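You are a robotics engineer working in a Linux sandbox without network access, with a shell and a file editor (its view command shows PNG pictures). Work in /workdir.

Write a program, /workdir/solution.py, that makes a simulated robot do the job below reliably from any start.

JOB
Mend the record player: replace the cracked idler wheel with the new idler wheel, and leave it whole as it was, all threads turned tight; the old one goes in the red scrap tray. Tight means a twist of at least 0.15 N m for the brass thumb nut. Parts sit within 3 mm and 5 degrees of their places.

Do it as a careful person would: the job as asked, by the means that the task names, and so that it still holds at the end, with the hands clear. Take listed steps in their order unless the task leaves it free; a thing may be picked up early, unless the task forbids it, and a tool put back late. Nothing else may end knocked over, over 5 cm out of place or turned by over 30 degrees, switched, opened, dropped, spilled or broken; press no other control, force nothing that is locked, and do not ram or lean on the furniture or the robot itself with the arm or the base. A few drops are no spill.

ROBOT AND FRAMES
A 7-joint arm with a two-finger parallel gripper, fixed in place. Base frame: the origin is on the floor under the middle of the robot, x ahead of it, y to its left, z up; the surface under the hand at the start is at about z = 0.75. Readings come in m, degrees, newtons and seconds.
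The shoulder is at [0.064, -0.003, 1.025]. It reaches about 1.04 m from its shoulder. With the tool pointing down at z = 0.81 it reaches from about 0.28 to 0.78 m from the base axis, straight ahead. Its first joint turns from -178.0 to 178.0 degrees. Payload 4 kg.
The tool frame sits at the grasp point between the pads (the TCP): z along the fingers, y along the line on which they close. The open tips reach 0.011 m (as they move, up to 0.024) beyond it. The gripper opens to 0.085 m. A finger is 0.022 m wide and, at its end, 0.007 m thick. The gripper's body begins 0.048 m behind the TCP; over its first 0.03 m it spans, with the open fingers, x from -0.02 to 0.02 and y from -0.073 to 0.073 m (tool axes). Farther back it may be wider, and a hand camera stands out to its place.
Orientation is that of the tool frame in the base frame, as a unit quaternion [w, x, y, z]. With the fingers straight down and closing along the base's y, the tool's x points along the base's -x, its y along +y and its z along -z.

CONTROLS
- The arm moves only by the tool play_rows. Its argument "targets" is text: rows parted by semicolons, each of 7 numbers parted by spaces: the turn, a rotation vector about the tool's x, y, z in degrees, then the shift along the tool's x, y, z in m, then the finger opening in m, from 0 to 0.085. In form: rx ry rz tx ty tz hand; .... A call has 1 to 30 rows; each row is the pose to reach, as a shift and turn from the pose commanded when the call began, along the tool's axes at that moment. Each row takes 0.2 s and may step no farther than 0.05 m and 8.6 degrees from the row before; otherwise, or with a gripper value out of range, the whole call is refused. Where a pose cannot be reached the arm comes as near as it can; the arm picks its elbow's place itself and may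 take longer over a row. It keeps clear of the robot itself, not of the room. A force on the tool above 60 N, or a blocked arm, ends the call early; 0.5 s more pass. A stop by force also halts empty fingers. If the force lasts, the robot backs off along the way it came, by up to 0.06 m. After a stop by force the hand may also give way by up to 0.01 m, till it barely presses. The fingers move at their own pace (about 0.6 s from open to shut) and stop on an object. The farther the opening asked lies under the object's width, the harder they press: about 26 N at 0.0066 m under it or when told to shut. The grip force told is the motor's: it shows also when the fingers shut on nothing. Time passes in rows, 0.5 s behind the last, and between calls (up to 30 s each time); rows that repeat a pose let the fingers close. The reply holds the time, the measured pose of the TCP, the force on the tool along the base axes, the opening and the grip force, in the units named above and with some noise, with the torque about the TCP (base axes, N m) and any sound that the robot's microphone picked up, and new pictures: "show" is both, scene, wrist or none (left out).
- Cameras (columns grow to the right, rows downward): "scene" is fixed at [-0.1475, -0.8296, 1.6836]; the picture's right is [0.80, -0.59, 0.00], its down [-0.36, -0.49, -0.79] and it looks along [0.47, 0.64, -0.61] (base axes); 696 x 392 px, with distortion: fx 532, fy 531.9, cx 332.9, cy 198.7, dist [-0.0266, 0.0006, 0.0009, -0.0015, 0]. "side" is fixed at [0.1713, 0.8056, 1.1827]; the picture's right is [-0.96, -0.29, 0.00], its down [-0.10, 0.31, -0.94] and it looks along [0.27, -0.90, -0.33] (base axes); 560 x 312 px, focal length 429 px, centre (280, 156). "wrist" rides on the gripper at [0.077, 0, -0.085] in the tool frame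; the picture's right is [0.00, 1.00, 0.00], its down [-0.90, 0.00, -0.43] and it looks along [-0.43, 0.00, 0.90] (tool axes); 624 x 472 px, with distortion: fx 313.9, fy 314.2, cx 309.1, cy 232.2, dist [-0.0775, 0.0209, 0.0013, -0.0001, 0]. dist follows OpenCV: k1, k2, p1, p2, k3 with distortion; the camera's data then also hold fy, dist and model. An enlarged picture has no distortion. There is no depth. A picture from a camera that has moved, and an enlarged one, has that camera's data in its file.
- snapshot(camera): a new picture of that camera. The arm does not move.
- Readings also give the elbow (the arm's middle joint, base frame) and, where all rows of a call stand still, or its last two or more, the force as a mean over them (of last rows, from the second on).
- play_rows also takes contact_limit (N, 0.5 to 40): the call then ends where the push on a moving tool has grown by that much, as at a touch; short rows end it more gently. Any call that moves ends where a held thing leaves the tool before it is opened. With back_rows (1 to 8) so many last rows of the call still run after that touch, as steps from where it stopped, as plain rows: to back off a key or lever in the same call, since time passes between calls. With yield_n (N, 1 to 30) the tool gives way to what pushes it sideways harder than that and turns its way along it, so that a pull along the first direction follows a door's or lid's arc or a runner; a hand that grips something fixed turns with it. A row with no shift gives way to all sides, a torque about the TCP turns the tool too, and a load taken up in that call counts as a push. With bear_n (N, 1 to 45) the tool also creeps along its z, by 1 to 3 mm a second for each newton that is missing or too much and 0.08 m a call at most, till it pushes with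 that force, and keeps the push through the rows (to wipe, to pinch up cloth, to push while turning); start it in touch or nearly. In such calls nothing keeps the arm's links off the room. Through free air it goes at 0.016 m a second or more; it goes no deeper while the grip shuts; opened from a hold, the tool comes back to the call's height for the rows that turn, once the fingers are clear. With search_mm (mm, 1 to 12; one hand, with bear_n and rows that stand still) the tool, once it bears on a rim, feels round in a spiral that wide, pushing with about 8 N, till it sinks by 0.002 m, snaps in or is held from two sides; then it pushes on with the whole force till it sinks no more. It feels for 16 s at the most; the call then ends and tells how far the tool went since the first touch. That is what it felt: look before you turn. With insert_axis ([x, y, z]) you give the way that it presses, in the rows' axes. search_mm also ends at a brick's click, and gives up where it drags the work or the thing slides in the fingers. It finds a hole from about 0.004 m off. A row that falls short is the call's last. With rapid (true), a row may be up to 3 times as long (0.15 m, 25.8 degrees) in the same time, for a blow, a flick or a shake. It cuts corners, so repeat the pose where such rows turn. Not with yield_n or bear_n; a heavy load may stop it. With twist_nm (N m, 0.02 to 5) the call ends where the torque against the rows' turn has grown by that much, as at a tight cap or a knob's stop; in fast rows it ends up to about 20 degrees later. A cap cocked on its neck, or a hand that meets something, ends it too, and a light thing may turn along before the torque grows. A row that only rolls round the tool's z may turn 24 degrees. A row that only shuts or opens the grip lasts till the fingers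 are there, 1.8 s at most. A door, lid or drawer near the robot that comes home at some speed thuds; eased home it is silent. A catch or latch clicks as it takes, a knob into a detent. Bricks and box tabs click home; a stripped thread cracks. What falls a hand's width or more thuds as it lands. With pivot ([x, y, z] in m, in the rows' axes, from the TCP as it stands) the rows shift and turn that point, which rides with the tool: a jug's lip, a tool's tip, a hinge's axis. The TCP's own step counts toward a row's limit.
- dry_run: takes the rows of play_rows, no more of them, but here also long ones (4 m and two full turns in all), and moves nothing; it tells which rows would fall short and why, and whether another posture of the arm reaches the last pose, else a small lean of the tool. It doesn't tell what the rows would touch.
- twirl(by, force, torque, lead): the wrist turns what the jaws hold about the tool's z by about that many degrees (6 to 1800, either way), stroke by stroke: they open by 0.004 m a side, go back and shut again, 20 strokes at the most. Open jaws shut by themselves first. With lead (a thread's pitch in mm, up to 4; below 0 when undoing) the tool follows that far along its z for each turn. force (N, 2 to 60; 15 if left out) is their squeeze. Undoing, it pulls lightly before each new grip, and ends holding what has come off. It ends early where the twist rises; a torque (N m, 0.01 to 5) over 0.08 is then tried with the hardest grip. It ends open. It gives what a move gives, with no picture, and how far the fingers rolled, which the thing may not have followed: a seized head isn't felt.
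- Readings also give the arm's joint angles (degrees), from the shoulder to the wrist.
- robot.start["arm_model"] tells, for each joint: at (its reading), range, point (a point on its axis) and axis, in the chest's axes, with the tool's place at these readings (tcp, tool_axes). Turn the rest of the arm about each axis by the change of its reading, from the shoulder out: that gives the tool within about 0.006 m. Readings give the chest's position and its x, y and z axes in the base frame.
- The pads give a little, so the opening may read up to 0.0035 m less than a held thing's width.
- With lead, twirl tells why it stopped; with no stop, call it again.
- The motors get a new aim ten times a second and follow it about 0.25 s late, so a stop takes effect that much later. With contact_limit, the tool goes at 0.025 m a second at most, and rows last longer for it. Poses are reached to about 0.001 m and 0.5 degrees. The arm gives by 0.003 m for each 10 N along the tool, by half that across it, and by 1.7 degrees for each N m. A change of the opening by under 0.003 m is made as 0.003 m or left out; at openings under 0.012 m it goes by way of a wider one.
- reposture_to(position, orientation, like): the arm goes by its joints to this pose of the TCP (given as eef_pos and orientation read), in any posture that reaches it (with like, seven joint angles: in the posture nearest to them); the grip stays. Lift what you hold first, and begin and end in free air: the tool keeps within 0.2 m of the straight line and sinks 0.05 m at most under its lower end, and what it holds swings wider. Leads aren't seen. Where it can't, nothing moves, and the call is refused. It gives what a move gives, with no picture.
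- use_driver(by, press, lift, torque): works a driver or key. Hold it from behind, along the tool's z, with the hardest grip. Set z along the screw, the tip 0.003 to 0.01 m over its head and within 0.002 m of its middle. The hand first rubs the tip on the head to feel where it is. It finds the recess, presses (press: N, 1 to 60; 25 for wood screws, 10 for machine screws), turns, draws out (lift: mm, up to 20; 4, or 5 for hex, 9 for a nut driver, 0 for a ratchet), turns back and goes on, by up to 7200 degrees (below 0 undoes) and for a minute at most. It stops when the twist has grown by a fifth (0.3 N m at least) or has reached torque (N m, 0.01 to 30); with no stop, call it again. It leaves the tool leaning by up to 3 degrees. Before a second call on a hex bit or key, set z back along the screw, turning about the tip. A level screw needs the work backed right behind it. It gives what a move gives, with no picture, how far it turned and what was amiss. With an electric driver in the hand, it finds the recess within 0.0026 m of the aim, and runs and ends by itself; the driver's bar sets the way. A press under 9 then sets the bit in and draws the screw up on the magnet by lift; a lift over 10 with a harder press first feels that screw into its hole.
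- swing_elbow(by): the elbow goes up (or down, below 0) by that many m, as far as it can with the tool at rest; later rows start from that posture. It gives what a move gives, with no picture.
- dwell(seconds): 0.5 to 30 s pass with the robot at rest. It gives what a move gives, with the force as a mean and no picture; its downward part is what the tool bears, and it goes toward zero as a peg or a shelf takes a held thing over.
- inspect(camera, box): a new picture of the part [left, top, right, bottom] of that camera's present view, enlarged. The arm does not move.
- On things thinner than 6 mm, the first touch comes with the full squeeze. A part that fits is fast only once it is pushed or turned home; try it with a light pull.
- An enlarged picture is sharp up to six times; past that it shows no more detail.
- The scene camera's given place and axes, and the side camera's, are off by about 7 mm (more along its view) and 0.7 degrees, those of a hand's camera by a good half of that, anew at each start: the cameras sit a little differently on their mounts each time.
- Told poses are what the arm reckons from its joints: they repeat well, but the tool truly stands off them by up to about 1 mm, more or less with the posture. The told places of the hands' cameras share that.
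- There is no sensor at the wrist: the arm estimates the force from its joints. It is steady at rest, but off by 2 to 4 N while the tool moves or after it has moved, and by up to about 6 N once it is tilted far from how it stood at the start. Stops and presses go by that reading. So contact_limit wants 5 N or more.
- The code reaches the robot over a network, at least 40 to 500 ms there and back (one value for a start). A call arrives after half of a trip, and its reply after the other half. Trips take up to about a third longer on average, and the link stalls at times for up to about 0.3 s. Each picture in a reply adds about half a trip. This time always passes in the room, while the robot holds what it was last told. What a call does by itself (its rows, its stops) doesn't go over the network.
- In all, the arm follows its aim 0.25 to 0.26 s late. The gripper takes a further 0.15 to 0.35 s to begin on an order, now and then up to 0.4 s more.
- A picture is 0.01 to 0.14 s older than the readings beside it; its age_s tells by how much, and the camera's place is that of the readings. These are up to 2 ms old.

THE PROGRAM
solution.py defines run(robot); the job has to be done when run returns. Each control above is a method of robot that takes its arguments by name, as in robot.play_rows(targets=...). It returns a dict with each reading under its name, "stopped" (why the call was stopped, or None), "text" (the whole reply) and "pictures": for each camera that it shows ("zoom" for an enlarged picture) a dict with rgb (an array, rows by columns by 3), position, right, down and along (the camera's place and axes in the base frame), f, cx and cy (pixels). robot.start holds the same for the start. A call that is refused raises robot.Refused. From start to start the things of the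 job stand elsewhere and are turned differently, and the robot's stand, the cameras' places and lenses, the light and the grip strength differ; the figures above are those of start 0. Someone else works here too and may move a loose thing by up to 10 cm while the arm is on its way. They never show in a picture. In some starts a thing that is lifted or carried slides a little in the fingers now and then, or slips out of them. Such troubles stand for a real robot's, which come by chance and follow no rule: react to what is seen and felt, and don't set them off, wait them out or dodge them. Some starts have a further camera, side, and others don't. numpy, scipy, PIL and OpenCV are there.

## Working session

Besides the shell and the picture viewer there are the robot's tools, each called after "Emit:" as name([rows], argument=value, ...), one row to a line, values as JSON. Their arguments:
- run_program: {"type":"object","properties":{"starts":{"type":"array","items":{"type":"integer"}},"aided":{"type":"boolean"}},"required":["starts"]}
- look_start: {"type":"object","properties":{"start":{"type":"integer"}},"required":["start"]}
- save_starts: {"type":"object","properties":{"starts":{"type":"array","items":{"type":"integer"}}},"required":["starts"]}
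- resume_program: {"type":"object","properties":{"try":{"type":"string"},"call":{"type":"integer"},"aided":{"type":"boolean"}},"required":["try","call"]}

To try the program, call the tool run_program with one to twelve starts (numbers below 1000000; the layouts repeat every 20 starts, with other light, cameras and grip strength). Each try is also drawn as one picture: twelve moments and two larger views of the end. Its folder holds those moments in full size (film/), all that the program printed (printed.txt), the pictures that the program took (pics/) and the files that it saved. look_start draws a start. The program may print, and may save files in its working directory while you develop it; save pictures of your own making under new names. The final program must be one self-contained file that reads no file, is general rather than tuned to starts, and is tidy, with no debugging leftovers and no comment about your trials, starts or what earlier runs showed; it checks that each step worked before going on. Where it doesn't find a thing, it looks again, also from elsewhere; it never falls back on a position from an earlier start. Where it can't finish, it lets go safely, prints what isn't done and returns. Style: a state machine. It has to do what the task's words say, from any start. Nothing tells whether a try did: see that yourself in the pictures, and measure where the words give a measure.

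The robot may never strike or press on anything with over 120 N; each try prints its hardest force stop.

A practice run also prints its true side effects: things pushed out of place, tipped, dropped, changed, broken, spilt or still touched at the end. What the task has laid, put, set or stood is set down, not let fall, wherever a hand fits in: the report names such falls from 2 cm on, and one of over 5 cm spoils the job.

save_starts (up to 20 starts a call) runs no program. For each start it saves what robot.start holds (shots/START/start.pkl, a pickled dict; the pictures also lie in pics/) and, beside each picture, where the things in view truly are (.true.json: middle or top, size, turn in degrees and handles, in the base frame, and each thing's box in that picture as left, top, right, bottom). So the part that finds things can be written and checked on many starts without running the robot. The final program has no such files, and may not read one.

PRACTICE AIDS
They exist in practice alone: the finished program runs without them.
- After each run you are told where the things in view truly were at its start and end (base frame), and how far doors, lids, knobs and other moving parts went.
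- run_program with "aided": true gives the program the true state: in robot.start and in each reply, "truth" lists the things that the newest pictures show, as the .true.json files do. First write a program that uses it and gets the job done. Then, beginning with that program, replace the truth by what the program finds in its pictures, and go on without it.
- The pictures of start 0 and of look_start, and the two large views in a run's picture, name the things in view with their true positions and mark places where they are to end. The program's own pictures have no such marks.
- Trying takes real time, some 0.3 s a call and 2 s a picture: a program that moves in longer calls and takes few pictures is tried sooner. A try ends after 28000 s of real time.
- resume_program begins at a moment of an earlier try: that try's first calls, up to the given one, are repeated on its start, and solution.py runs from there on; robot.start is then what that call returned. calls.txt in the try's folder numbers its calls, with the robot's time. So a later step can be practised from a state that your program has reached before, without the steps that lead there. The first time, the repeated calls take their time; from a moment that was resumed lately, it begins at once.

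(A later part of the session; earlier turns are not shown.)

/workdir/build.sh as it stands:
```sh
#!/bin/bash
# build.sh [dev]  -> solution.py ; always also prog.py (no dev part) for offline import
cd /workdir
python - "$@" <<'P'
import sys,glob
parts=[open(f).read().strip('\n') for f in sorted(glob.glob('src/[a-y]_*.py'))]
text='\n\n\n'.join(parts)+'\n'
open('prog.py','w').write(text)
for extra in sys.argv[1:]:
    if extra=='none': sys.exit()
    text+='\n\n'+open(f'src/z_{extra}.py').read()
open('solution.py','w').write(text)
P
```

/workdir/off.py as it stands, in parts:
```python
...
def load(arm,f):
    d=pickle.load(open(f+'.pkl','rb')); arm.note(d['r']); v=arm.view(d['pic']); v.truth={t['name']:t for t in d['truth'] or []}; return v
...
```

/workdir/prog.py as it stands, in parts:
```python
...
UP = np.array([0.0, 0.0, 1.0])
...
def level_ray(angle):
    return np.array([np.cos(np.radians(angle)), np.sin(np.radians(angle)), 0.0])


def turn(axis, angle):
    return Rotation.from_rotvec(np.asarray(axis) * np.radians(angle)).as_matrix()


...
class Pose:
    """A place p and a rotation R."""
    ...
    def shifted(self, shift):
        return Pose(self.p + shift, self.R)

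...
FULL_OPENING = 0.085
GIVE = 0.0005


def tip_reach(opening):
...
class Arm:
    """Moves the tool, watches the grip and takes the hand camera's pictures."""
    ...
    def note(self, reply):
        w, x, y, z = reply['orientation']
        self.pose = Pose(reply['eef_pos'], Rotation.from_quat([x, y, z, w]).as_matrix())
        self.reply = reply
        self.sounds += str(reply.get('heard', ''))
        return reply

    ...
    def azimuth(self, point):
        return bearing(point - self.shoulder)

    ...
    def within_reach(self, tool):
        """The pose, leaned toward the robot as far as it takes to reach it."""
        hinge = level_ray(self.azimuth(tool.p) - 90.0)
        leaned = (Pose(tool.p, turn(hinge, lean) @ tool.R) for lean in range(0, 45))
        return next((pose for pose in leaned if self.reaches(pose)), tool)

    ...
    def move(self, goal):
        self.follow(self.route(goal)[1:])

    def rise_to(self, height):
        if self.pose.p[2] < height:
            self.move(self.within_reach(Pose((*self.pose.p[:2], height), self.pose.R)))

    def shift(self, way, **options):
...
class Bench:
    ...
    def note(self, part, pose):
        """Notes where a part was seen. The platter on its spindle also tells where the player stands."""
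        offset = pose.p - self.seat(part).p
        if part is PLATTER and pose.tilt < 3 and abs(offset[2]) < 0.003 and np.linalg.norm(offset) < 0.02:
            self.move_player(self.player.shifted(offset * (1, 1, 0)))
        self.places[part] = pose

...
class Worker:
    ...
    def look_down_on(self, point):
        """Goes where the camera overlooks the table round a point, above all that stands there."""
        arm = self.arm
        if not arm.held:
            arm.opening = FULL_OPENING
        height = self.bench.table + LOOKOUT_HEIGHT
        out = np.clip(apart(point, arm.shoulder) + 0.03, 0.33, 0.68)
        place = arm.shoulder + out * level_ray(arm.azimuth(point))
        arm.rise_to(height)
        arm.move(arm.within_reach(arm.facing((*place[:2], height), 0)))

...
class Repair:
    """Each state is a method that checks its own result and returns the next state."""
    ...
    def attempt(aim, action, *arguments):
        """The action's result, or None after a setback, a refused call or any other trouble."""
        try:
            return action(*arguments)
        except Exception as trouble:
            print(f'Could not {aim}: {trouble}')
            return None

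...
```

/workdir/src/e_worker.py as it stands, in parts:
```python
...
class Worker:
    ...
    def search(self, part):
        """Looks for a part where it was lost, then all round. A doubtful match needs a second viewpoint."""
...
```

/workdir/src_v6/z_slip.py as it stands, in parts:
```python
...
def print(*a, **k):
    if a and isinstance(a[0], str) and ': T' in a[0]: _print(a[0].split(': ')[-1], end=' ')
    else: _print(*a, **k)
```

View /workdir/runs/044_start4907/film.png

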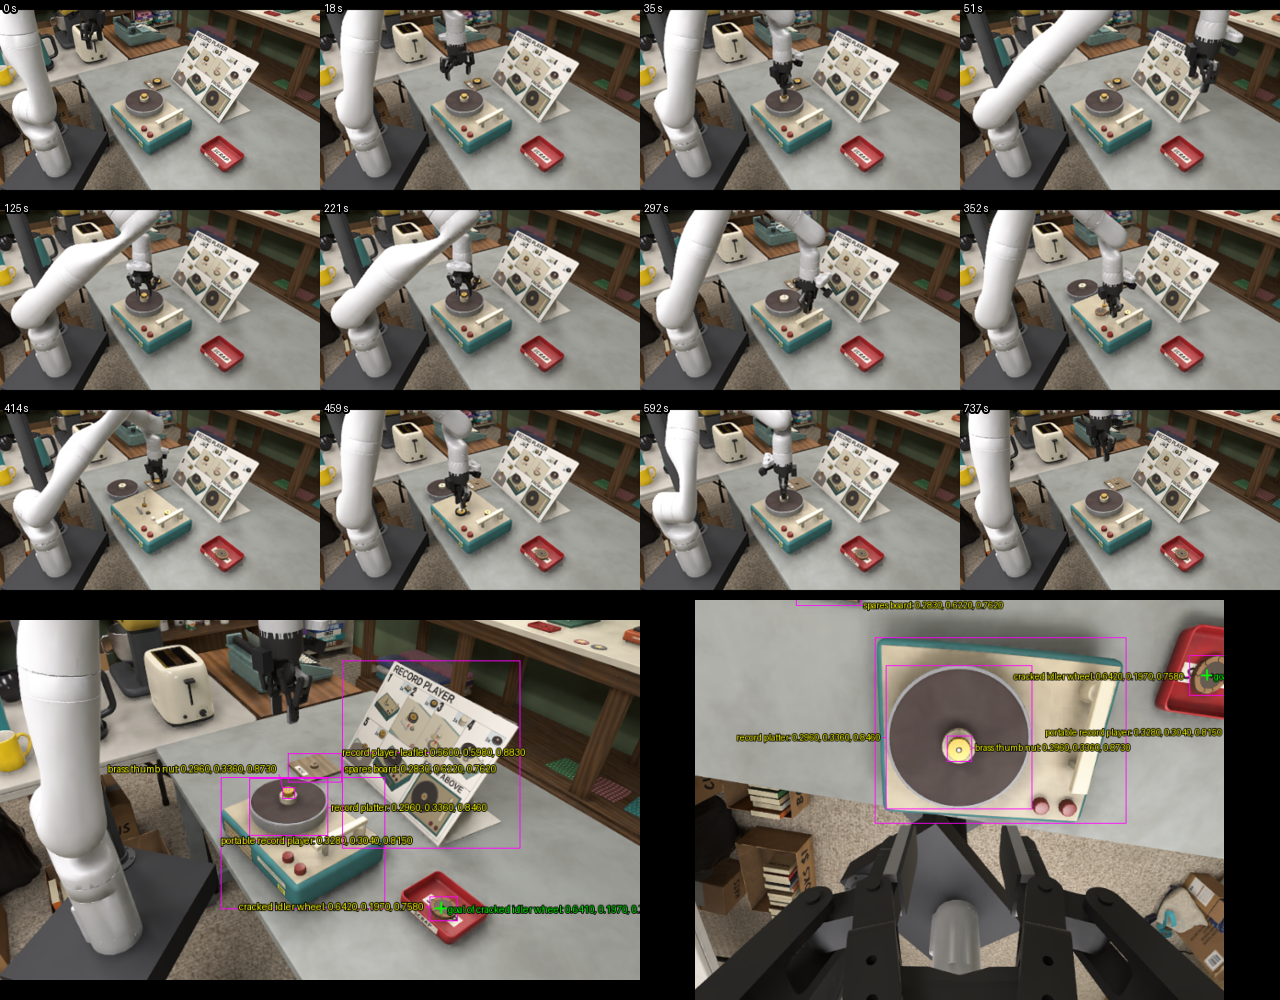

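```bash
cd /workdir && python - <<'P'
import pickle,glob
s=pickle.load(open('shots/4907/start.pkl','rb')); print(s['text'][:700])
for f in sorted(glob.glob('shots/*/start.pkl'),key=lambda f:int(f.split('/')[1])):
    s=pickle.load(open(f,'rb')); print(f.split('/')[1],s['eef_pos'],[round(a) for a in s['joint angles']],s['elbow'][:2])
P
cat > solution.py <<'P'
def run(robot):
    print(robot.start['text'][:900])
P
```

```text
t: 0.0
eef_pos: [0.0888, 0.3664, 1.084]
orientation: [0.001, -0.001, 1.0, 0.001]
ft_force: [0.0, 0.0, 0.0]
wrist_torque: [0.0, 0.0, 0.0]
finger_gap: 0.0853
grip_force: 0.0
joint angles: [84.9, 7.6, -0.5, 91.2, 0.1, 81.0, 94.6]
elbow: [0.07, 0.055, 1.4423]
chest position: [0.0, 0.0001, 1.0247]
chest axes: [[1.0, 0.0002, 0.0], [-0.0002, 1.0, 0.0], [0.0, 0.0, 1.0]]
0 [0.3111, 0.3247, 1.0596] [50, 14, -3, 88, 1, 78, 127] [0.131, 0.0748]
1 [0.479, -0.1317, 1.0817] [5, 19, 32, 80, -10, 84, -153] [0.197, 0.0051]
2 [0.0689, 0.4544, 1.0468] [89, 20, 0, 81, 0, 78, 92] [0.0679, 0.1461]
3 [-0.0248, 0.3756, 1.1234] [91, 10, -15, 81, 3, 89, 75] [0.0651, 0.0741]
4 [0.3951, 0.2464, 1.1289] [29, 14, -10, 75, 2, 91, 142] [0.1529, 0.046]
5 [0.307, -0.3419, 1.0954] [-45, 15, 13, 80, -3, 85, -122] [0.134, -0.0809]
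6 [0.4324, 0.1565, 1.1211] [-5, 16, -39, 78, 10, 90, 148] [0.1699, -0.0171]
7 [0.2497, 0.2815, 1.1259] [56, 4, 0, 88, 0, 88, 124] [0.0789, 0.0179]
8 [0.4445, -0.0445, 1.1201] [30, 12, 47, 83, -8, 89, -164] [0.1411, 0.0383]
9 [0.4119, -0.2056, 1.1059] [-5, 14, 33, 82, -7, 87, -142] [0.161, -0.0152]
10 [0.3587, 0.1127, 1.1436] [118, -15, 79, 89, 15, 94, 142] [0.1171, -0.086]
11 [0.3704, -0.2359, 1.1443] [-18, 10, 25, 78, -4, 93, -138] [0.1328, -0.0302]
12 [0.3608, 0.1066, 1.1438] [118, -17, 77, 90, 17, 94, 140] [0.1249, -0.099]
13 [0.492, -0.2179, 1.048] [-5, 26, 36, 76, -15, 82, -140] [0.2491, -0.0231]
14 [0.389, -0.246, 1.1392] [-20, 13, 22, 75, -5, 93, -138] [0.1508, -0.0399]
15 [0.1336, 0.4004, 1.1316] [85, 13, 7, 76, -2, 91, 102] [0.0739, 0.092]
16 [0.4737, 0.0005, 1.0802] [-46, 37, -86, 82, 37, 94, 144] [0.2232, -0.1881]
17 [0.4233, -0.179, 1.1018] [0, 14, 35, 83, -8, 86, -145] [0.1621, -0.006]
18 [0.169, 0.4271, 1.0804] [76, 18, 0, 79, 0, 84, 105] [0.097, 0.1241]
19 [0.1997, 0.319, 1.1079] [66, 5, 0, 90, 0, 85, 114] [0.0789, 0.0299]
300 [0.4543, -0.274, 1.0541] [-15, 25, 31, 76, -13, 83, -134] [0.2332, -0.0541]
301 [0.4353, -0.1491, 1.0567] [8, 15, 40, 90, -10, 78, -148] [0.171, 0.01]
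302 [0.0848, 0.3658, 1.0824] [86, 8, 0, 91, 0, 81, 94] [0.0703, 0.056]
303 [-0.0417, 0.3739, 1.1273] [84, 12, -28, 80, 5, 90, 70] [0.0749, 0.0812]
304 [0.3609, 0.1062, 1.1441] [114, -13, 79, 90, 13, 93, 146] [0.1049, -0.0762]
305 [0.3934, -0.2741, 1.0825] [-30, 16, 14, 80, -4, 84, -137] [0.163, -0.064]
306 [0.1776, 0.424, 1.0419] [75, 19, 0, 85, 0, 77, 106] [0.1009, 0.1281]
307 [0.088, 0.3659, 1.1382] [85, 7, -1, 82, 0, 91, 94] [0.0701, 0.0511]
308 [0.4499, 0.0958, 1.1227] [-30, 24, -68, 77, 22, 93, 145] [0.1969, -0.0899]
309 [0.3765, 0.0064, 1.1436] [-112, -27, -72, 87, -26, 100, -144] [0.122, 0.1839]
310 [0.4568, -0.0386, 1.1085] [-54, 32, -85, 80, 32, 96, 153] [0.18, -0.184]
311 [0.51, 0.188, 1.0923] [1, 29, -40, 66, 18, 91, 144] [0.261, -0.004]
312 [0.3574, -0.3074, 1.0819] [-46, 16, 0, 81, 0, 83, -134] [0.1373, -0.087]
313 [0.4042, -0.2006, 1.1326] [-9, 12, 28, 78, -5, 91, -144] [0.1468, -0.0201]
314 [0.2452, -0.285, 1.1357] [-54, 3, 3, 86, 0, 90, -123] [0.07, -0.0241]
315 [0.1588, 0.4315, 1.0483] [73, 19, -5, 83, 2, 78, 102] [0.1041, 0.1289]
316 [0.3654, 0.0884, 1.1387] [-53, 22, -98, 88, 22, 95, 137] [0.1411, -0.13]
317 [0.4997, -0.2144, 1.0463] [-4, 27, 37, 75, -16, 83, -140] [0.2551, -0.0207]
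318 [0.2221, 0.4025, 1.0555] [68, 17, 1, 84, 0, 79, 112] [0.111, 0.115]
319 [0.0266, 0.3757, 1.0707] [94, 9, -2, 92, 0, 79, 85] [0.0609, 0.0691]
4907 [0.0888, 0.3664, 1.084] [85, 8, 0, 91, 0, 81, 95] [0.07, 0.055]
```

Emit:
resume_program(try="044_start4907", call=1)

```text
start 4907: the program ran to its end; ended at 2 s after 0 calls; force stops 0; side effects: none; picture: runs/046_start4907/film.png
truly, at the start (base frame, m): portable record player middle [0.328, 0.304, 0.815], turned -39.0 degrees; new idler wheel middle [0.283, 0.622, 0.771], turned -135.0 degrees; record platter middle [0.296, 0.336, 0.846], turned -39.0 degrees; brass thumb nut middle [0.296, 0.336, 0.873], turned -39.0 degrees; red scrap tray top [0.641, 0.197, 0.754], turned -41.0 degrees
truly, at the end (base frame, m): portable record player middle [0.328, 0.304, 0.815], turned -39.0 degrees; new idler wheel middle [0.283, 0.622, 0.771], turned -135.0 degrees; record platter middle [0.296, 0.336, 0.846], turned -39.0 degrees; brass thumb nut middle [0.296, 0.336, 0.873], turned -39.0 degrees; red scrap tray top [0.641, 0.197, 0.754], turned -41.0 degrees
t: 2.0
eef_pos: [0.0884, 0.3662, 1.1103]
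orientation: [0.001, -0.001, 1.0, 0.002]
ft_force: [-0.2, 0.2, 0.5]
wrist_torque: [-0.05, -0.11, -0.01]
finger_gap: 0.0853
grip_force: 0.1
joint angles: [74.7, 7.7, -12.5, 86.6, 1.7, 85.7, 92.8]
elbow: [0.0799, 0.0518, 1.442]
joints allow a turn about the tool's z of: [0.0, -80.0]
chest position: [0.0, 0.0001, 1.0247]
chest axes: [[1.0, 0.0, 0.0], [0.0, 1.0, 0.0], [0.0, 0.0, 1.0]]
stops so far: 1
stopped in row 3: the arm was blocked (arm near the robot's body); the commanded pose is now the measured one
```

```bash
cd /workdir && ./build.sh && cmp solution.py solution_044.py && echo restored
```

```text
restored
```

Emit:
save_starts(starts=[6002,6003,6007,6015,6019,6022,6023,6027,6035,6039,6042,6043,6047,6055,6059,6062,6063,6067,6075,6079])

```text
shots/6002: start.pkl, pics/000_scene.true.json, pics/000_wrist.true.json, pics/000_side.true.json
shots/6003: start.pkl, pics/000_scene.true.json, pics/000_wrist.true.json, pics/000_side.true.json
shots/6007: start.pkl, pics/000_scene.true.json, pics/000_wrist.true.json, pics/000_side.true.json
shots/6015: start.pkl, pics/000_scene.true.json, pics/000_wrist.true.json, pics/000_side.true.json
shots/6019: start.pkl, pics/000_scene.true.json, pics/000_wrist.true.json, pics/000_side.true.json
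shots/6022: start.pkl, pics/000_scene.true.json, pics/000_wrist.true.json, pics/000_side.true.json
shots/6023: start.pkl, pics/000_scene.true.json, pics/000_wrist.true.json, pics/000_side.true.json
shots/6027: start.pkl, pics/000_scene.true.json, pics/000_wrist.true.json, pics/000_side.true.json
shots/6035: start.pkl, pics/000_scene.true.json, pics/000_wrist.true.json, pics/000_side.true.json
shots/6039: start.pkl, pics/000_scene.true.json, pics/000_wrist.true.json, pics/000_side.true.json
shots/6042: start.pkl, pics/000_scene.true.json, pics/000_wrist.true.json, pics/000_side.true.json
shots/6043: start.pkl, pics/000_scene.true.json, pics/000_wrist.true.json, pics/000_side.true.json
shots/6047: start.pkl, pics/000_scene.true.json, pics/000_wrist.true.json, pics/000_side.true.json
shots/6055: start.pkl, pics/000_scene.true.json, pics/000_wrist.true.json, pics/000_side.true.json
shots/6059: start.pkl, pics/000_scene.true.json, pics/000_wrist.true.json, pics/000_side.true.json
shots/6062: start.pkl, pics/000_scene.true.json, pics/000_wrist.true.json, pics/000_side.true.json
shots/6063: start.pkl, pics/000_scene.true.json, pics/000_wrist.true.json, pics/000_side.true.json
shots/6067: start.pkl, pics/000_scene.true.json, pics/000_wrist.true.json, pics/000_side.true.json
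shots/6075: start.pkl, pics/000_scene.true.json, pics/000_wrist.true.json, pics/000_side.true.json
shots/6079: start.pkl, pics/000_scene.true.json, pics/000_wrist.true.json, pics/000_side.true.json
```

```bash
cd /workdir && python - <<'P'
import pickle,glob,numpy as np
for f in sorted(glob.glob('shots/60??/start.pkl')):
    s=pickle.load(open(f,'rb')); p=s['eef_pos']; print(f.split('/')[1],p,'out %.2f'%np.hypot(p[0]-0.06,p[1]),[round(a) for a in s['joint angles']])
P
```

```text
6002 [0.2851, 0.3609, 1.0422] out 0.43 [56, 17, -2, 87, 1, 76, 122]
6003 [-0.0423, 0.4389, 1.071] out 0.45 [91, 20, -17, 78, 6, 83, 72]
6007 [0.1558, 0.3422, 1.1132] out 0.36 [74, 6, 0, 88, 0, 86, 106]
6015 [0.5216, 0.1523, 1.0793] out 0.49 [-4, 29, -40, 68, 18, 88, 148]
6019 [0.2608, 0.4169, 1.0381] out 0.46 [62, 22, -3, 81, 1, 78, 115]
6022 [0.1623, 0.3908, 1.0811] out 0.40 [75, 13, 0, 85, 0, 82, 105]
6023 [0.4474, 0.1066, 1.1098] out 0.40 [-28, 23, -65, 80, 20, 90, 144]
6027 [0.2675, 0.374, 1.0892] out 0.43 [63, 16, 3, 80, -1, 84, 120]
6035 [0.5064, 0.1305, 1.0947] out 0.47 [-17, 32, -63, 70, 28, 93, 140]
6039 [0.357, 0.2901, 1.0825] out 0.42 [42, 14, -2, 83, 1, 83, 135]
6042 [0.4406, 0.09, 1.1337] out 0.39 [138, -27, 94, 80, 27, 97, 140]
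6043 [0.2708, 0.3722, 1.0772] out 0.43 [59, 16, -2, 82, 1, 82, 120]
6047 [0.3585, 0.2879, 1.0527] out 0.41 [40, 15, -5, 88, 1, 77, 135]
6055 [0.2559, 0.2755, 1.1118] out 0.34 [54, 3, 0, 91, 0, 86, 126]
6059 [0.3855, 0.25, 1.1179] out 0.41 [29, 14, -11, 78, 2, 89, 140]
6062 [0.0793, 0.3679, 1.1078] out 0.37 [86, 8, 0, 87, 0, 85, 93]
6063 [0.0476, 0.4548, 1.0386] out 0.45 [90, 21, -2, 82, 1, 77, 88]
6067 [0.122, 0.4418, 1.0465] out 0.45 [82, 19, 0, 83, 0, 78, 98]
6075 [0.4592, 0.0284, 1.1235] out 0.40 [130, -29, 94, 81, 29, 96, 148]
6079 [0.0226, 0.4649, 1.0368] out 0.47 [94, 22, -1, 80, 0, 78, 85]
```

```bash
cd /workdir && python - <<'P'
p='src/c_arm.py'; s=open(p).read()
old='''    def rise_to(self, height):
        if self.pose.p[2] < height:
            self.move(self.within_reach(Pose((*self.pose.p[:2], height), self.pose.R)))
'''
new='''    def rise_to(self, height, outward=0.0):
        """Raises the tool if it is lower. Going outward too leans the upper arm off the robot's stand."""
        if self.pose.p[2] < height:
            x, y, _ = self.pose.p + outward * level_ray(self.azimuth(self.pose.p))
            self.move(self.within_reach(Pose((x, y, height), self.pose.R)))
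'''
if old in s: open(p,'w').write(s.replace(old,new))
p='src/f_job.py'; s=open(p).read()
old='''        arm.opening = FULL_OPENING
        arm.rise_to(height)
'''
new='''        arm.opening = FULL_OPENING
        arm.rise_to(height, outward=0.05)
'''
if old in s: open(p,'w').write(s.replace(old,new))
P
cat > src/z_first.py <<'P'
def run(robot):
    job = Repair(robot); move = Arm.reposture
    def noted(self, tool):
        print('after rise', self.reply['eef_pos'], [round(a) for a in self.reply['joint angles']]); move(self, tool)
    Arm.reposture = noted
    print(job.attempt('find', job.find_player))
P
./build.sh first; diff solution_044.py prog.py
```

```text
691c691,692
<     def rise_to(self, height):
---
>     def rise_to(self, height, outward=0.0):
>         """Raises the tool if it is lower. Going outward too leans the upper arm off the robot's stand."""
693c694,695
<             self.move(self.within_reach(Pose((*self.pose.p[:2], height), self.pose.R)))
---
>             x, y, _ = self.pose.p + outward * level_ray(self.azimuth(self.pose.p))
>             self.move(self.within_reach(Pose((x, y, height), self.pose.R)))
1377c1379
<         arm.rise_to(height)
---
>         arm.rise_to(height, outward=0.05)
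```

Emit:
run_program(starts=[4907,319,302,6062,6055,6079,6015], aided=true)

```text
start 4907: the program ran to its end; ended at 10 s after 5 calls; force stops 0; side effects: none; picture: runs/048_start4907/film.png
truly, at the start (base frame, m): portable record player middle [0.328, 0.304, 0.815], turned -39.0 degrees; new idler wheel middle [0.283, 0.622, 0.771], turned -135.0 degrees; record platter middle [0.296, 0.336, 0.846], turned -39.0 degrees; brass thumb nut middle [0.296, 0.336, 0.873], turned -39.0 degrees; red scrap tray top [0.641, 0.197, 0.754], turned -41.0 degrees
truly, at the end (base frame, m): portable record player middle [0.328, 0.304, 0.815], turned -39.0 degrees; new idler wheel middle [0.283, 0.622, 0.771], turned -135.0 degrees; record platter middle [0.296, 0.336, 0.846], turned -39.0 degrees; brass thumb nut middle [0.296, 0.336, 0.873], turned -39.0 degrees; red scrap tray top [0.641, 0.197, 0.754], turned -41.0 degrees
after rise [0.0924, 0.4163, 1.1198] [85, 14, -1, 76, 0, 89, 94]
State.CALIBRATE

start 319: the program ran to its end; ended at 9 s after 5 calls; force stops 0; side effects: none; picture: runs/048_start319/film.png
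truly, at the start (base frame, m): portable record player middle [0.339, 0.404, 0.815], turned -35.0 degrees; new idler wheel middle [0.227, 0.668, 0.771], turned -125.0 degrees; record platter middle [0.305, 0.434, 0.846], turned -35.0 degrees; brass thumb nut middle [0.305, 0.434, 0.873], turned -35.0 degrees; red scrap tray top [0.593, 0.27, 0.754], turned -46.0 degrees
truly, at the end (base frame, m): portable record player middle [0.339, 0.404, 0.815], turned -35.0 degrees; new idler wheel middle [0.227, 0.668, 0.771], turned -125.0 degrees; record platter middle [0.305, 0.434, 0.846], turned -35.0 degrees; brass thumb nut middle [0.305, 0.434, 0.873], turned -35.0 degrees; red scrap tray top [0.593, 0.27, 0.754], turned -46.0 degrees; record player leaflet middle [0.529, 0.623, 0.883], turned -43.0 degrees; spares board middle [0.227, 0.668, 0.762], turned -35.0 degrees
after rise [0.0223, 0.4253, 1.1198] [93, 16, -2, 75, 0, 90, 85]
State.CALIBRATE

start 302: the program ran to its end; ended at 1 s after 1 calls; force stops 0; side effects: none; picture: runs/048_start302/film.png
truly, at the start (base frame, m): portable record player middle [0.272, 0.348, 0.815], turned -39.0 degrees; new idler wheel middle [0.237, 0.661, 0.771], turned -135.0 degrees; record platter middle [0.24, 0.381, 0.846], turned -39.0 degrees; brass thumb nut middle [0.24, 0.381, 0.873], turned -39.0 degrees; red scrap tray top [0.617, 0.258, 0.754], turned -47.0 degrees
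truly, at the end (base frame, m): portable record player middle [0.272, 0.348, 0.815], turned -39.0 degrees; new idler wheel middle [0.237, 0.661, 0.771], turned -135.0 degrees; record platter middle [0.24, 0.381, 0.846], turned -39.0 degrees; brass thumb nut middle [0.24, 0.381, 0.873], turned -39.0 degrees; red scrap tray top [0.617, 0.258, 0.754], turned -47.0 degrees
Could not find: a move ended early: stopped in row 2: the arm was blocked (forearm on the robot's body); the commanded pose is now the measured one
None

start 6062: the program ran to its end; ended at 7 s after 5 calls; force stops 0; side effects: none; picture: runs/048_start6062/film.png
truly, at the start (base frame, m): portable record player middle [0.272, 0.348, 0.815], turned -39.0 degrees; new idler wheel middle [0.237, 0.661, 0.771], turned -135.0 degrees; record platter middle [0.24, 0.381, 0.846], turned -39.0 degrees; brass thumb nut middle [0.24, 0.381, 0.873], turned -39.0 degrees; red scrap tray top [0.617, 0.258, 0.754], turned -47.0 degrees
truly, at the end (base frame, m): portable record player middle [0.272, 0.348, 0.815], turned -39.0 degrees; new idler wheel middle [0.237, 0.661, 0.771], turned -135.0 degrees; record platter middle [0.24, 0.381, 0.846], turned -39.0 degrees; brass thumb nut middle [0.24, 0.381, 0.873], turned -39.0 degrees; red scrap tray top [0.617, 0.258, 0.754], turned -47.0 degrees
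after rise [0.0821, 0.4178, 1.1204] [86, 14, -1, 76, 0, 90, 93]
State.CALIBRATE

start 6055: the program ran to its end; ended at 10 s after 5 calls; force stops 0; side effects: none; picture: runs/048_start6055/film.png
truly, at the start (base frame, m): portable record player middle [0.355, 0.397, 0.815], turned -38.0 degrees; new idler wheel middle [0.389, 0.658, 0.771], turned -135.0 degrees; record platter middle [0.322, 0.429, 0.846], turned -38.0 degrees; brass thumb nut middle [0.322, 0.429, 0.873], turned -38.0 degrees; red scrap tray top [0.749, 0.229, 0.754], turned -72.0 degrees
truly, at the end (base frame, m): portable record player middle [0.355, 0.397, 0.815], turned -38.0 degrees; new idler wheel middle [0.389, 0.658, 0.771], turned -135.0 degrees; record platter middle [0.322, 0.429, 0.846], turned -38.0 degrees; brass thumb nut middle [0.322, 0.429, 0.873], turned -38.0 degrees; red scrap tray top [0.749, 0.229, 0.754], turned -72.0 degrees; spares board middle [0.389, 0.658, 0.762], turned -45.0 degrees
after rise [0.2849, 0.3161, 1.1197] [54, 10, 0, 82, 0, 88, 126]
State.CALIBRATE

start 6079: the program ran to its end; ended at 7 s after 5 calls; force stops 0; side effects: none; picture: runs/048_start6079/film.png
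truly, at the start (base frame, m): portable record player middle [0.34, 0.404, 0.815], turned -35.0 degrees; new idler wheel middle [0.227, 0.668, 0.771], turned -125.0 degrees; record platter middle [0.305, 0.433, 0.846], turned -35.0 degrees; brass thumb nut middle [0.305, 0.433, 0.873], turned -35.0 degrees; red scrap tray top [0.594, 0.27, 0.754], turned -46.0 degrees; spares board middle [0.227, 0.668, 0.762], turned -35.0 degrees
truly, at the end (base frame, m): portable record player middle [0.34, 0.404, 0.815], turned -35.0 degrees; new idler wheel middle [0.227, 0.668, 0.771], turned -125.0 degrees; record platter middle [0.305, 0.433, 0.846], turned -35.0 degrees; brass thumb nut middle [0.305, 0.433, 0.873], turned -35.0 degrees; red scrap tray top [0.594, 0.27, 0.754], turned -46.0 degrees; record player leaflet middle [0.529, 0.623, 0.883], turned -43.0 degrees; spares board middle [0.227, 0.668, 0.762], turned -35.0 degrees
after rise [0.019, 0.5147, 1.12] [94, 29, -2, 54, 1, 97, 85]
State.CALIBRATE

start 6015: the program ran to its end; ended at 11 s after 5 calls; force stops 0; side effects: none; picture: runs/048_start6015/film.png
truly, at the start (base frame, m): portable record player middle [0.355, 0.397, 0.815], turned -38.0 degrees; new idler wheel middle [0.389, 0.658, 0.771], turned -135.0 degrees; record platter middle [0.322, 0.429, 0.846], turned -38.0 degrees; brass thumb nut middle [0.322, 0.429, 0.873], turned -38.0 degrees; red scrap tray top [0.749, 0.229, 0.754], turned -72.0 degrees; red scrap tray middle [0.749, 0.229, 0.764], turned -72.0 degrees
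truly, at the end (base frame, m): portable record player middle [0.355, 0.397, 0.815], turned -38.0 degrees; new idler wheel middle [0.389, 0.658, 0.771], turned -135.0 degrees; record platter middle [0.322, 0.429, 0.846], turned -38.0 degrees; brass thumb nut middle [0.322, 0.429, 0.873], turned -38.0 degrees; spares board middle [0.389, 0.658, 0.762], turned -45.0 degrees
after rise [0.5692, 0.168, 1.1194] [3, 36, -38, 48, 22, 101, 150]
State.CALIBRATE
```

```bash
cd /workdir && ./build.sh && cmp solution.py prog.py && cp solution.py solution_048.py && echo "final build in place"
```

```text
final build in place
```

```bash
cd /workdir && python - <<'P'
import pickle,json,glob,numpy as np
for i in (302,4907,6062,319,307,7):
    s=pickle.load(open(f'shots/{i}/start.pkl','rb')); print(i,s['eef_pos'],s['elbow'],{k:v['position'] for k,v in s['pictures'].items() if k!='wrist'},[l for l in s['text'].split('\n') if 'allow' in l])
from PIL import Image
ims=[Image.open(f).convert('RGB') for f in sorted(glob.glob('shots/302/pics/*.png'))+sorted(glob.glob('runs/048_start302/film/*'))[-1:]]
print([i.size for i in ims])
sheet=Image.new('RGB',(1400,880))
for k,i in enumerate(ims[:4]): i.thumbnail((700,440)); sheet.paste(i,((k%2)*700,(k//2)*440))
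sheet.save('/tmp/s.png')
P
cat > solution.py <<'P'
def run(robot):
    print(robot.start['text'][:900])
P
```

```text
302 [0.0848, 0.3658, 1.0824] [0.0703, 0.056, 1.442] {'scene': array([ 0.5182, -0.4406,  1.8794]), 'side': array([ 0.7007, -0.3875,  1.2737])} []
4907 [0.0888, 0.3664, 1.084] [0.07, 0.055, 1.4423] {'scene': array([ 0.5427, -0.4151,  1.4387]), 'side': array([-0.4713,  0.3461,  1.2067])} []
6062 [0.0793, 0.3679, 1.1078] [0.0691, 0.0549, 1.4421] {'scene': array([-0.4491,  0.4337,  1.3563]), 'side': array([ 0.635 , -0.7919,  1.3399])} []
319 [0.0266, 0.3757, 1.0707] [0.0609, 0.0691, 1.4401] {'scene': array([ 0.6694, -0.2055,  1.4711]), 'side': array([-0.5151,  0.343 ,  1.0717])} []
307 [0.088, 0.3659, 1.1382] [0.0701, 0.0511, 1.442] {'scene': array([ 0.5048, -0.2524,  1.6194]), 'side': array([-0.4564,  0.4771,  1.1826])} []
7 [0.2497, 0.2815, 1.1259] [0.0789, 0.0179, 1.4451] {'scene': array([ 0.4897, -0.43  ,  1.435 ]), 'side': array([-0.3229,  0.7138,  1.266 ])} []
[(696, 392), (560, 312), (624, 472), (640, 400)]
```

Emit:
resume_program(try="048_start302", call=1)

```text
start 302: the program ran to its end; ended at 1 s after 0 calls; force stops 0; side effects: none; picture: runs/049_start302/film.png
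truly, at the start (base frame, m): portable record player middle [0.272, 0.348, 0.815], turned -39.0 degrees; new idler wheel middle [0.237, 0.661, 0.771], turned -135.0 degrees; record platter middle [0.24, 0.381, 0.846], turned -39.0 degrees; brass thumb nut middle [0.24, 0.381, 0.873], turned -39.0 degrees; red scrap tray top [0.617, 0.258, 0.754], turned -47.0 degrees
truly, at the end (base frame, m): portable record player middle [0.272, 0.348, 0.815], turned -39.0 degrees; new idler wheel middle [0.237, 0.661, 0.771], turned -135.0 degrees; record platter middle [0.24, 0.381, 0.846], turned -39.0 degrees; brass thumb nut middle [0.24, 0.381, 0.873], turned -39.0 degrees; red scrap tray top [0.617, 0.258, 0.754], turned -47.0 degrees
t: 1.0
eef_pos: [0.0864, 0.3701, 1.0886]
orientation: [0.0, 0.003, 1.0, 0.001]
ft_force: [0.3, 0.3, -0.9]
wrist_torque: [-0.04, 0.01, -0.1]
finger_gap: 0.0851
grip_force: 0.1
joint angles: [85.3, 8.1, -0.5, 89.8, 0.0, 82.0, 93.9]
elbow: [0.0698, 0.0582, 1.441]
joints allow a turn about the tool's z of: [10.0, -80.0]
the forearm leant on something, up to 57 N
chest position: [-0.0, 0.0002, 1.0249]
chest axes: [[1.0, 0.0, 0.0], [0.0, 1.0, 0.0], [0.0, 0.0, 1.0]]
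hardest press of base, trunk or arm so far: 54 N
stops so far: 1
stopped in row 2: the arm was blocked (forearm on the robot's body); the commanded pose is now the measured one
```

```bash
cd /workdir && ./build.sh && echo restored
```

```text
restored
```

View /tmp/s.png

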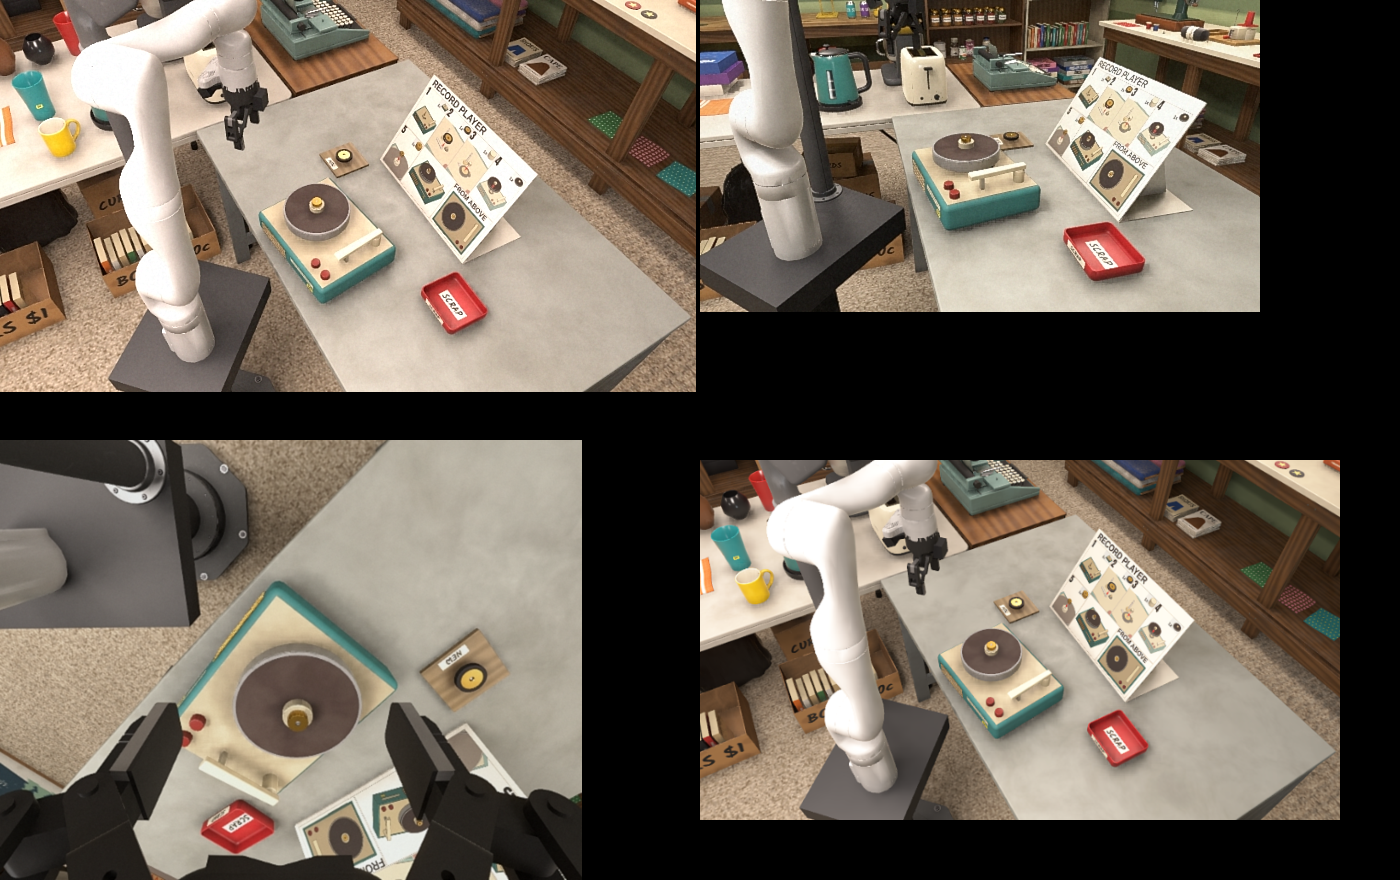

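```bash
cd /workdir && ls runs/*/log.txt | wc -l; grep -c "leant\|hardest press\|robot's body" runs/*/log.txt | grep -v ':0'; echo ---; grep -h "leant\|robot's body" runs/*/log.txt | cut -c1-330 | head -20; echo ---; grep -l "robot's body" runs/*/printed.txt; echo; python - <<'P'
import re,glob,collections,numpy as np
rows=[]
for f in glob.glob('runs/*/log.txt'):
    for l in open(f):
        m=re.search(r'^\s*(\d+)\s+\S+ (\S+) .*?\[(-?[\d.]+) (-?[\d.]+) (-?[\d.]+)\] F .* q \[([^\]]*)\]',l)
        if m:
            q=[int(a) for a in m.group(6).split(',')]; p=[float(m.group(i)) for i in (3,4,5)]
            rows.append((np.degrees(np.arctan2(p[1],p[0]-60)),q,p,f.split('/')[1],m.group(1),m.group(2)[:50]))
print(len(rows))
seen=collections.Counter()
for r in sorted(rows,key=lambda r:-r[0]):
    seen[r[3]]+=1
    if seen[r[3]]==1 and len(seen)<=14: print('az %.0f'%r[0],*r[1:])
P
```

```text
108
runs/011_start0/log.txt:9
runs/016_start2/log.txt:1
runs/032_start239/log.txt:4
---
275  554.4 fit_cap.slide_on.take.straddle.hover_over.travel.move.follow.play 8  [318.7 -2.3 950.7] F [-1.2, 1.4, 1.8] g 0.0339 0.1 q [-12, -16, -8, 144, -8, 27, -141]  ["out of reach, approached as far as the arm can: row 5 (row 5: the arm would meet the robot's body; short by 0.014 m and 0.0 degrees)"]
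277  555.8 fit_cap.slide_on.take.straddle.settle.move.follow.play 22  [318.5 -2.2 949.8] F [-0.6, 3.2, 1.7] g 0.0339 0.1 q [-11, -16, -7, 145, -8, 26, -138]  ["out of reach, approached as far as the arm can: row 2 (row 2: the arm would meet the robot's body; short by 0.004 m and 9.0 degrees)"]
281  559.9 fit_cap.slide_on.take.straddle.settle.move.follow.play 22  [325.4 5.4 942.1] F [0.2, 1.5, 1.2] g 0.0339 0.2 q [-12, -13, -16, 145, 4, 23, -126]  ["out of reach, approached as far as the arm can: row 1 (row 1: the arm would meet the robot's body; short by 0.003 m and 5.0 degrees)"]
288  567.8 fit_cap.slide_on.take.straddle.settle.move.follow.play 22  [322.7 2.8 972.6] F [-1.4, 2.9, 2.1] g 0.0339 0.0 q [-28, -23, -18, 145, -22, 28, -53]  ["out of reach, approached as far as the arm can: row 1 (row 1: the arm would meet the robot's body; short by 0.003 m and 6.0 degrees)"]
289  568.5 fit_cap.slide_on.take.straddle.settle.move.follow.play 12  [322.7 2.8 972.6] F [-1.5, 3.0, 2.1] g 0.0339 0.1 q [-28, -23, -18, 145, -22, 28, -53]  ["out of reach, approached as far as the arm can: row 1 (row 1: the arm would meet the robot's body; short by 0.003 m and 6.0 degrees)"]
290  569.3 fit_cap.slide_on.take.straddle.settle.move.follow.play 22  [322.7 2.8 972.6] F [-1.4, 2.9, 2.1] g 0.0339 0.0 q [-28, -23, -18, 145, -22, 28, -53]  ["out of reach, approached as far as the arm can: row 1 (row 1: the arm would meet the robot's body; short by 0.003 m and 6.0 degrees)"]
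291  570.1 fit_cap.slide_on.take.straddle.settle.move.follow.play 12  [322.7 2.8 972.6] F [-1.5, 3.0, 2.1] g 0.0339 0.1 q [-28, -23, -18, 145, -22, 28, -53]  ["out of reach, approached as far as the arm can: row 1 (row 1: the arm would meet the robot's body; short by 0.003 m and 6.0 degrees)"]
292  570.9 fit_cap.slide_on.take.straddle.settle.move.follow.play 22  [322.7 2.8 972.6] F [-1.4, 3.0, 2.1] g 0.0339 0.1 q [-28, -23, -18, 145, -22, 28, -53]  ["out of reach, approached as far as the arm can: row 1 (row 1: the arm would meet the robot's body; short by 0.003 m and 6.0 degrees)"]
293  571.7 fit_cap.slide_on.take.straddle.settle.move.follow.play 12  [322.7 2.8 972.6] F [-1.4, 3.1, 2.1] g 0.0339 0.1 q [-28, -23, -18, 145, -22, 28, -53]  ["out of reach, approached as far as the arm can: row 1 (row 1: the arm would meet the robot's body; short by 0.003 m and 6.0 degrees)"]
105  358.7 remove_nut.set_aside.set_down.bring_over.travel.look_down_on.rise_to.move.follow.play 5  [256.0 376.1 1000.2] F [-2.1, 0.5, 1.5] g 0.0848 0.0 q [110, 34, 77, 94, -33, 79, -133]  ["out of reach, approached as far as the arm can: row 2 (row 2: the arm would meet the robot's body; short by 0.018 m and 0.0 degrees)"]
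555 1930.6 remove_nut.set_aside.take.straddle.hover_over.search.lookouts.look_down_on.move.follow.play 22  [-73.2 254.0 1070.5] F [-0.8, -0.6, 0.3] g 0.0847 0.0 q [45, 31, -108, 103, 29, 88, -40]  ["out of reach, approached as far as the arm can: row 3 (row 3: the arm would meet the robot's body; short by 0.029 m and 4.0 degrees
569 1979.7 remove_nut.set_aside.take.straddle.hover_over.travel.follow.play 13  [-272.2 627.8 1067.9] F [0.4, -0.9, 0.4] g 0.042 0.0 q [109, 59, -68, 21, 62, 98, 5]  ["out of reach, approached as far as the arm can: row 12 (row 12: the arm would meet the robot's body; short by 0.005 m and 1.0 degrees)"]
570 1982.1 remove_nut.set_aside.take.straddle.hover_over.travel.move.follow.play 10  [-277.1 628.8 826.7] F [-0.7, -1.1, 1.3] g 0.042 0.0 q [109, 78, -68, 26, 65, 91, 3]  ["out of reach, approached as far as the arm can: row 9 (row 9: the arm would meet the robot's body; short by 0.019 m and 1.0 degrees)"]
572 1984.0 recover.rise_to.move.follow.play 3  [-276.9 628.8 834.1] F [-0.9, -0.8, 1.1] g 0.0416 0.0 q [109, 77, -67, 25, 65, 91, 3]  ["out of reach, approached as far as the arm can: row 1 (row 1: the arm would meet the robot's body; short by 0.008 m and 0.0 degrees)"]
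---
runs/044_start4907/printed.txt
runs/046_start4907/printed.txt
runs/048_start302/printed.txt
runs/049_start302/printed.txt

19093
az 129 [66, 33, -100, 97, 33, 89, -40] [-146.5, 256.4, 1071.1] 032_start239 230 remove_nut.set_aside.take.straddle.hover_over.sear
az 108 [101, 52, -35, 25, 28, 107, -8] [-128.3, 592.8, 1070.1] 016_start7 237 remove_nut.set_aside.take.straddle.hover_over.sear
az 108 [92, 49, -56, 40, 40, 103, -17] [-117.8, 562.6, 1070.1] 020_start107 276 fit_new_wheel.slide_on.take.straddle.hover_over.se
az 95 [72, 10, -29, 83, 5, 88, 80] [24.8, 375.7, 1120.0] 020_start106 1 find_player.rise_to.move.follow.play
az 95 [93, 18, -2, 72, 1, 91, 85] [24.4, 440.6, 1119.7] 032_start242 1 find_player.rise_to.move.follow.play
az 92 [90, 58, -5, 48, 4, 75, -1] [35.9, 657.1, 857.8] 030_start219 75 attempt.remove_platter.set_aside.set_down.bring_ov
az 92 [88, 58, -12, 47, 10, 76, -5] [37.6, 657.7, 857.4] 018_start19 128 remove_platter.set_aside.set_down.bring_over.trave
az 90 [79, 41, -21, 80, 16, 62, -12] [55.5, 537.4, 888.6] 014_start2 158 fit_platter.slide_on.take.straddle.hover_over.trav
az 89 [78, 51, -20, 77, 19, 55, -13] [68.1, 569.0, 802.3] 014_start7 162 fit_platter.slide_on.take.straddle.feel.shift.play
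az 89 [76, 44, -24, 81, 19, 59, -14] [68.6, 541.6, 856.6] 020_start102 164 remove_platter.set_aside.set_down.bring_over.move.
az 89 [88, 19, -1, 69, 0, 91, 91] [69.1, 454.7, 1120.7] 016_start2 1 find_player.rise_to.move.follow.play
az 86 [86, 50, -2, 25, 2, 95, 0] [105.3, 677.9, 1069.3] 020_start103 242 fit_new_wheel.slide_on.take.straddle.hover_over.se
az 85 [71, 36, -22, 91, 16, 57, -13] [101.3, 485.1, 886.0] 019_start27 158 fit_platter.slide_on.take.straddle.hover_over.trav
az 84 [85, 46, 4, 66, -3, 68, 2] [125.8, 588.3, 888.5] 014_start3 182 fit_platter.slide_on.take.straddle.hover_over.trav
```

```bash
cd /workdir && cat > src/z_first.py <<'P'
def run(robot):
    job = Repair(robot); arm = job.arm
    def show(tag):
        r = arm.reply
        print(tag, r['eef_pos'], r['joint angles'][:4], [l for l in r['text'].split('\n') if 'lean' in l or 'press' in l or 'body' in l])
    arm.note(robot.dwell(seconds=1.0)); show('dwell')
    for k in range(3):
        p = arm.shoulder + turn(UP, -5) @ (arm.pose.p - arm.shoulder)
        job.attempt('swing', arm.move, Pose(p, turn(UP, -5) @ arm.pose.R)); show('swing')
    job.attempt('rise', arm.rise_to, 1.12); show('rise')
P
./build.sh first
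```

```text
(no output)
```

Emit:
run_program(starts=[302], aided=true)

```text
start 302: the program ran to its end; ended at 7 s after 5 calls; force stops 0; side effects: none; picture: runs/050_start302/film.png
truly, at the start (base frame, m): portable record player middle [0.272, 0.348, 0.815], turned -39.0 degrees; new idler wheel middle [0.237, 0.661, 0.771], turned -135.0 degrees; record platter middle [0.24, 0.381, 0.846], turned -39.0 degrees; brass thumb nut middle [0.24, 0.381, 0.873], turned -39.0 degrees; red scrap tray top [0.617, 0.258, 0.754], turned -47.0 degrees
truly, at the end (base frame, m): portable record player middle [0.272, 0.348, 0.815], turned -39.0 degrees; new idler wheel middle [0.237, 0.661, 0.771], turned -135.0 degrees; record platter middle [0.24, 0.381, 0.846], turned -39.0 degrees; brass thumb nut middle [0.24, 0.381, 0.873], turned -39.0 degrees; red scrap tray top [0.617, 0.258, 0.754], turned -47.0 degrees
dwell [0.0849, 0.3658, 1.0824] [85.5, 7.8, -0.5, 91.3] []
swing [0.1167, 0.3621, 1.0828] [82.1, 7.7, 1.5, 91.4] []
swing [0.1481, 0.3561, 1.0828] [78.8, 7.7, 3.4, 91.4] []
swing [0.1788, 0.3469, 1.0826] [75.5, 7.6, 5.4, 91.5] []
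rise [0.1791, 0.3471, 1.1201] [75.1, 7.1, 4.9, 85.2] []
```

```bash
cd /workdir && ./build.sh && echo restored
```

```text
restored
```

```bash
cd /workdir && python - <<'P'
p='src/c_arm.py'; s=open(p).read()
old='''    def rise_to(self, height, outward=0.0):
        """Raises the tool if it is lower. Going outward too leans the upper arm off the robot's stand."""
        if self.pose.p[2] < height:
            x, y, _ = self.pose.p + outward * level_ray(self.azimuth(self.pose.p))
            self.move(self.within_reach(Pose((x, y, height), self.pose.R)))
'''
new='''    def rise_to(self, height):
        if self.pose.p[2] < height:
            self.move(self.within_reach(Pose((*self.pose.p[:2], height), self.pose.R)))

    def clear_the_mast(self):
        """Swings the hand toward the front if the forearm is beside the mast on the robot's stand."""
        excess = self.azimuth(self.pose.p) - MAST_AZIMUTH
        if excess > 0:
            self.move(Pose(self.shoulder, turn(UP, -excess)) @ self.pose.shifted(-self.shoulder))
'''
assert old in s; s=s.replace(old,new)
old='''GIVE = 0.0005
'''
new='''GIVE = 0.0005
MAST_AZIMUTH = 70.0
'''
assert old in s; open(p,'w').write(s.replace(old,new))
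p='src/f_job.py'; s=open(p).read()
old='''        arm.rise_to(height, outward=0.05)
        points = [0.5 * level_ray(angle) for angle in (20, 60, -20, 100, -60)]
'''
new='''        arm.clear_the_mast()
        arm.rise_to(height)
        points = [0.5 * level_ray(angle) for angle in (20, 60, -20, -60)]
'''
assert old in s; open(p,'w').write(s.replace(old,new))
P
cat > src/z_first.py <<'P'
def run(robot):
    job = Repair(robot); note = Arm.note; seen = set()
    def noted(self, r):
        seen.update(l for l in r['text'].split('\n') if 'leant' in l or 'hardest press' in l or 'body' in l); return note(self, r)
    Arm.note = noted
    print([job.attempt('go on', step) for step in (job.find_player, job.calibrate, job.survey)][-1], seen or 'no contact')
P
./build.sh first; diff solution_044.py prog.py
```

```text
548a549
> MAST_AZIMUTH = 70.0
694a696,701
>     def clear_the_mast(self):
>         """Swings the hand toward the front if the forearm is beside the mast on the robot's stand."""
>         excess = self.azimuth(self.pose.p) - MAST_AZIMUTH
>         if excess > 0:
>             self.move(Pose(self.shoulder, turn(UP, -excess)) @ self.pose.shifted(-self.shoulder))
> 
1376a1384
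>         arm.clear_the_mast()
1378c1386
<         points = [0.5 * level_ray(angle) for angle in (20, 60, -20, 100, -60)]
---
>         points = [0.5 * level_ray(angle) for angle in (20, 60, -20, -60)]
```

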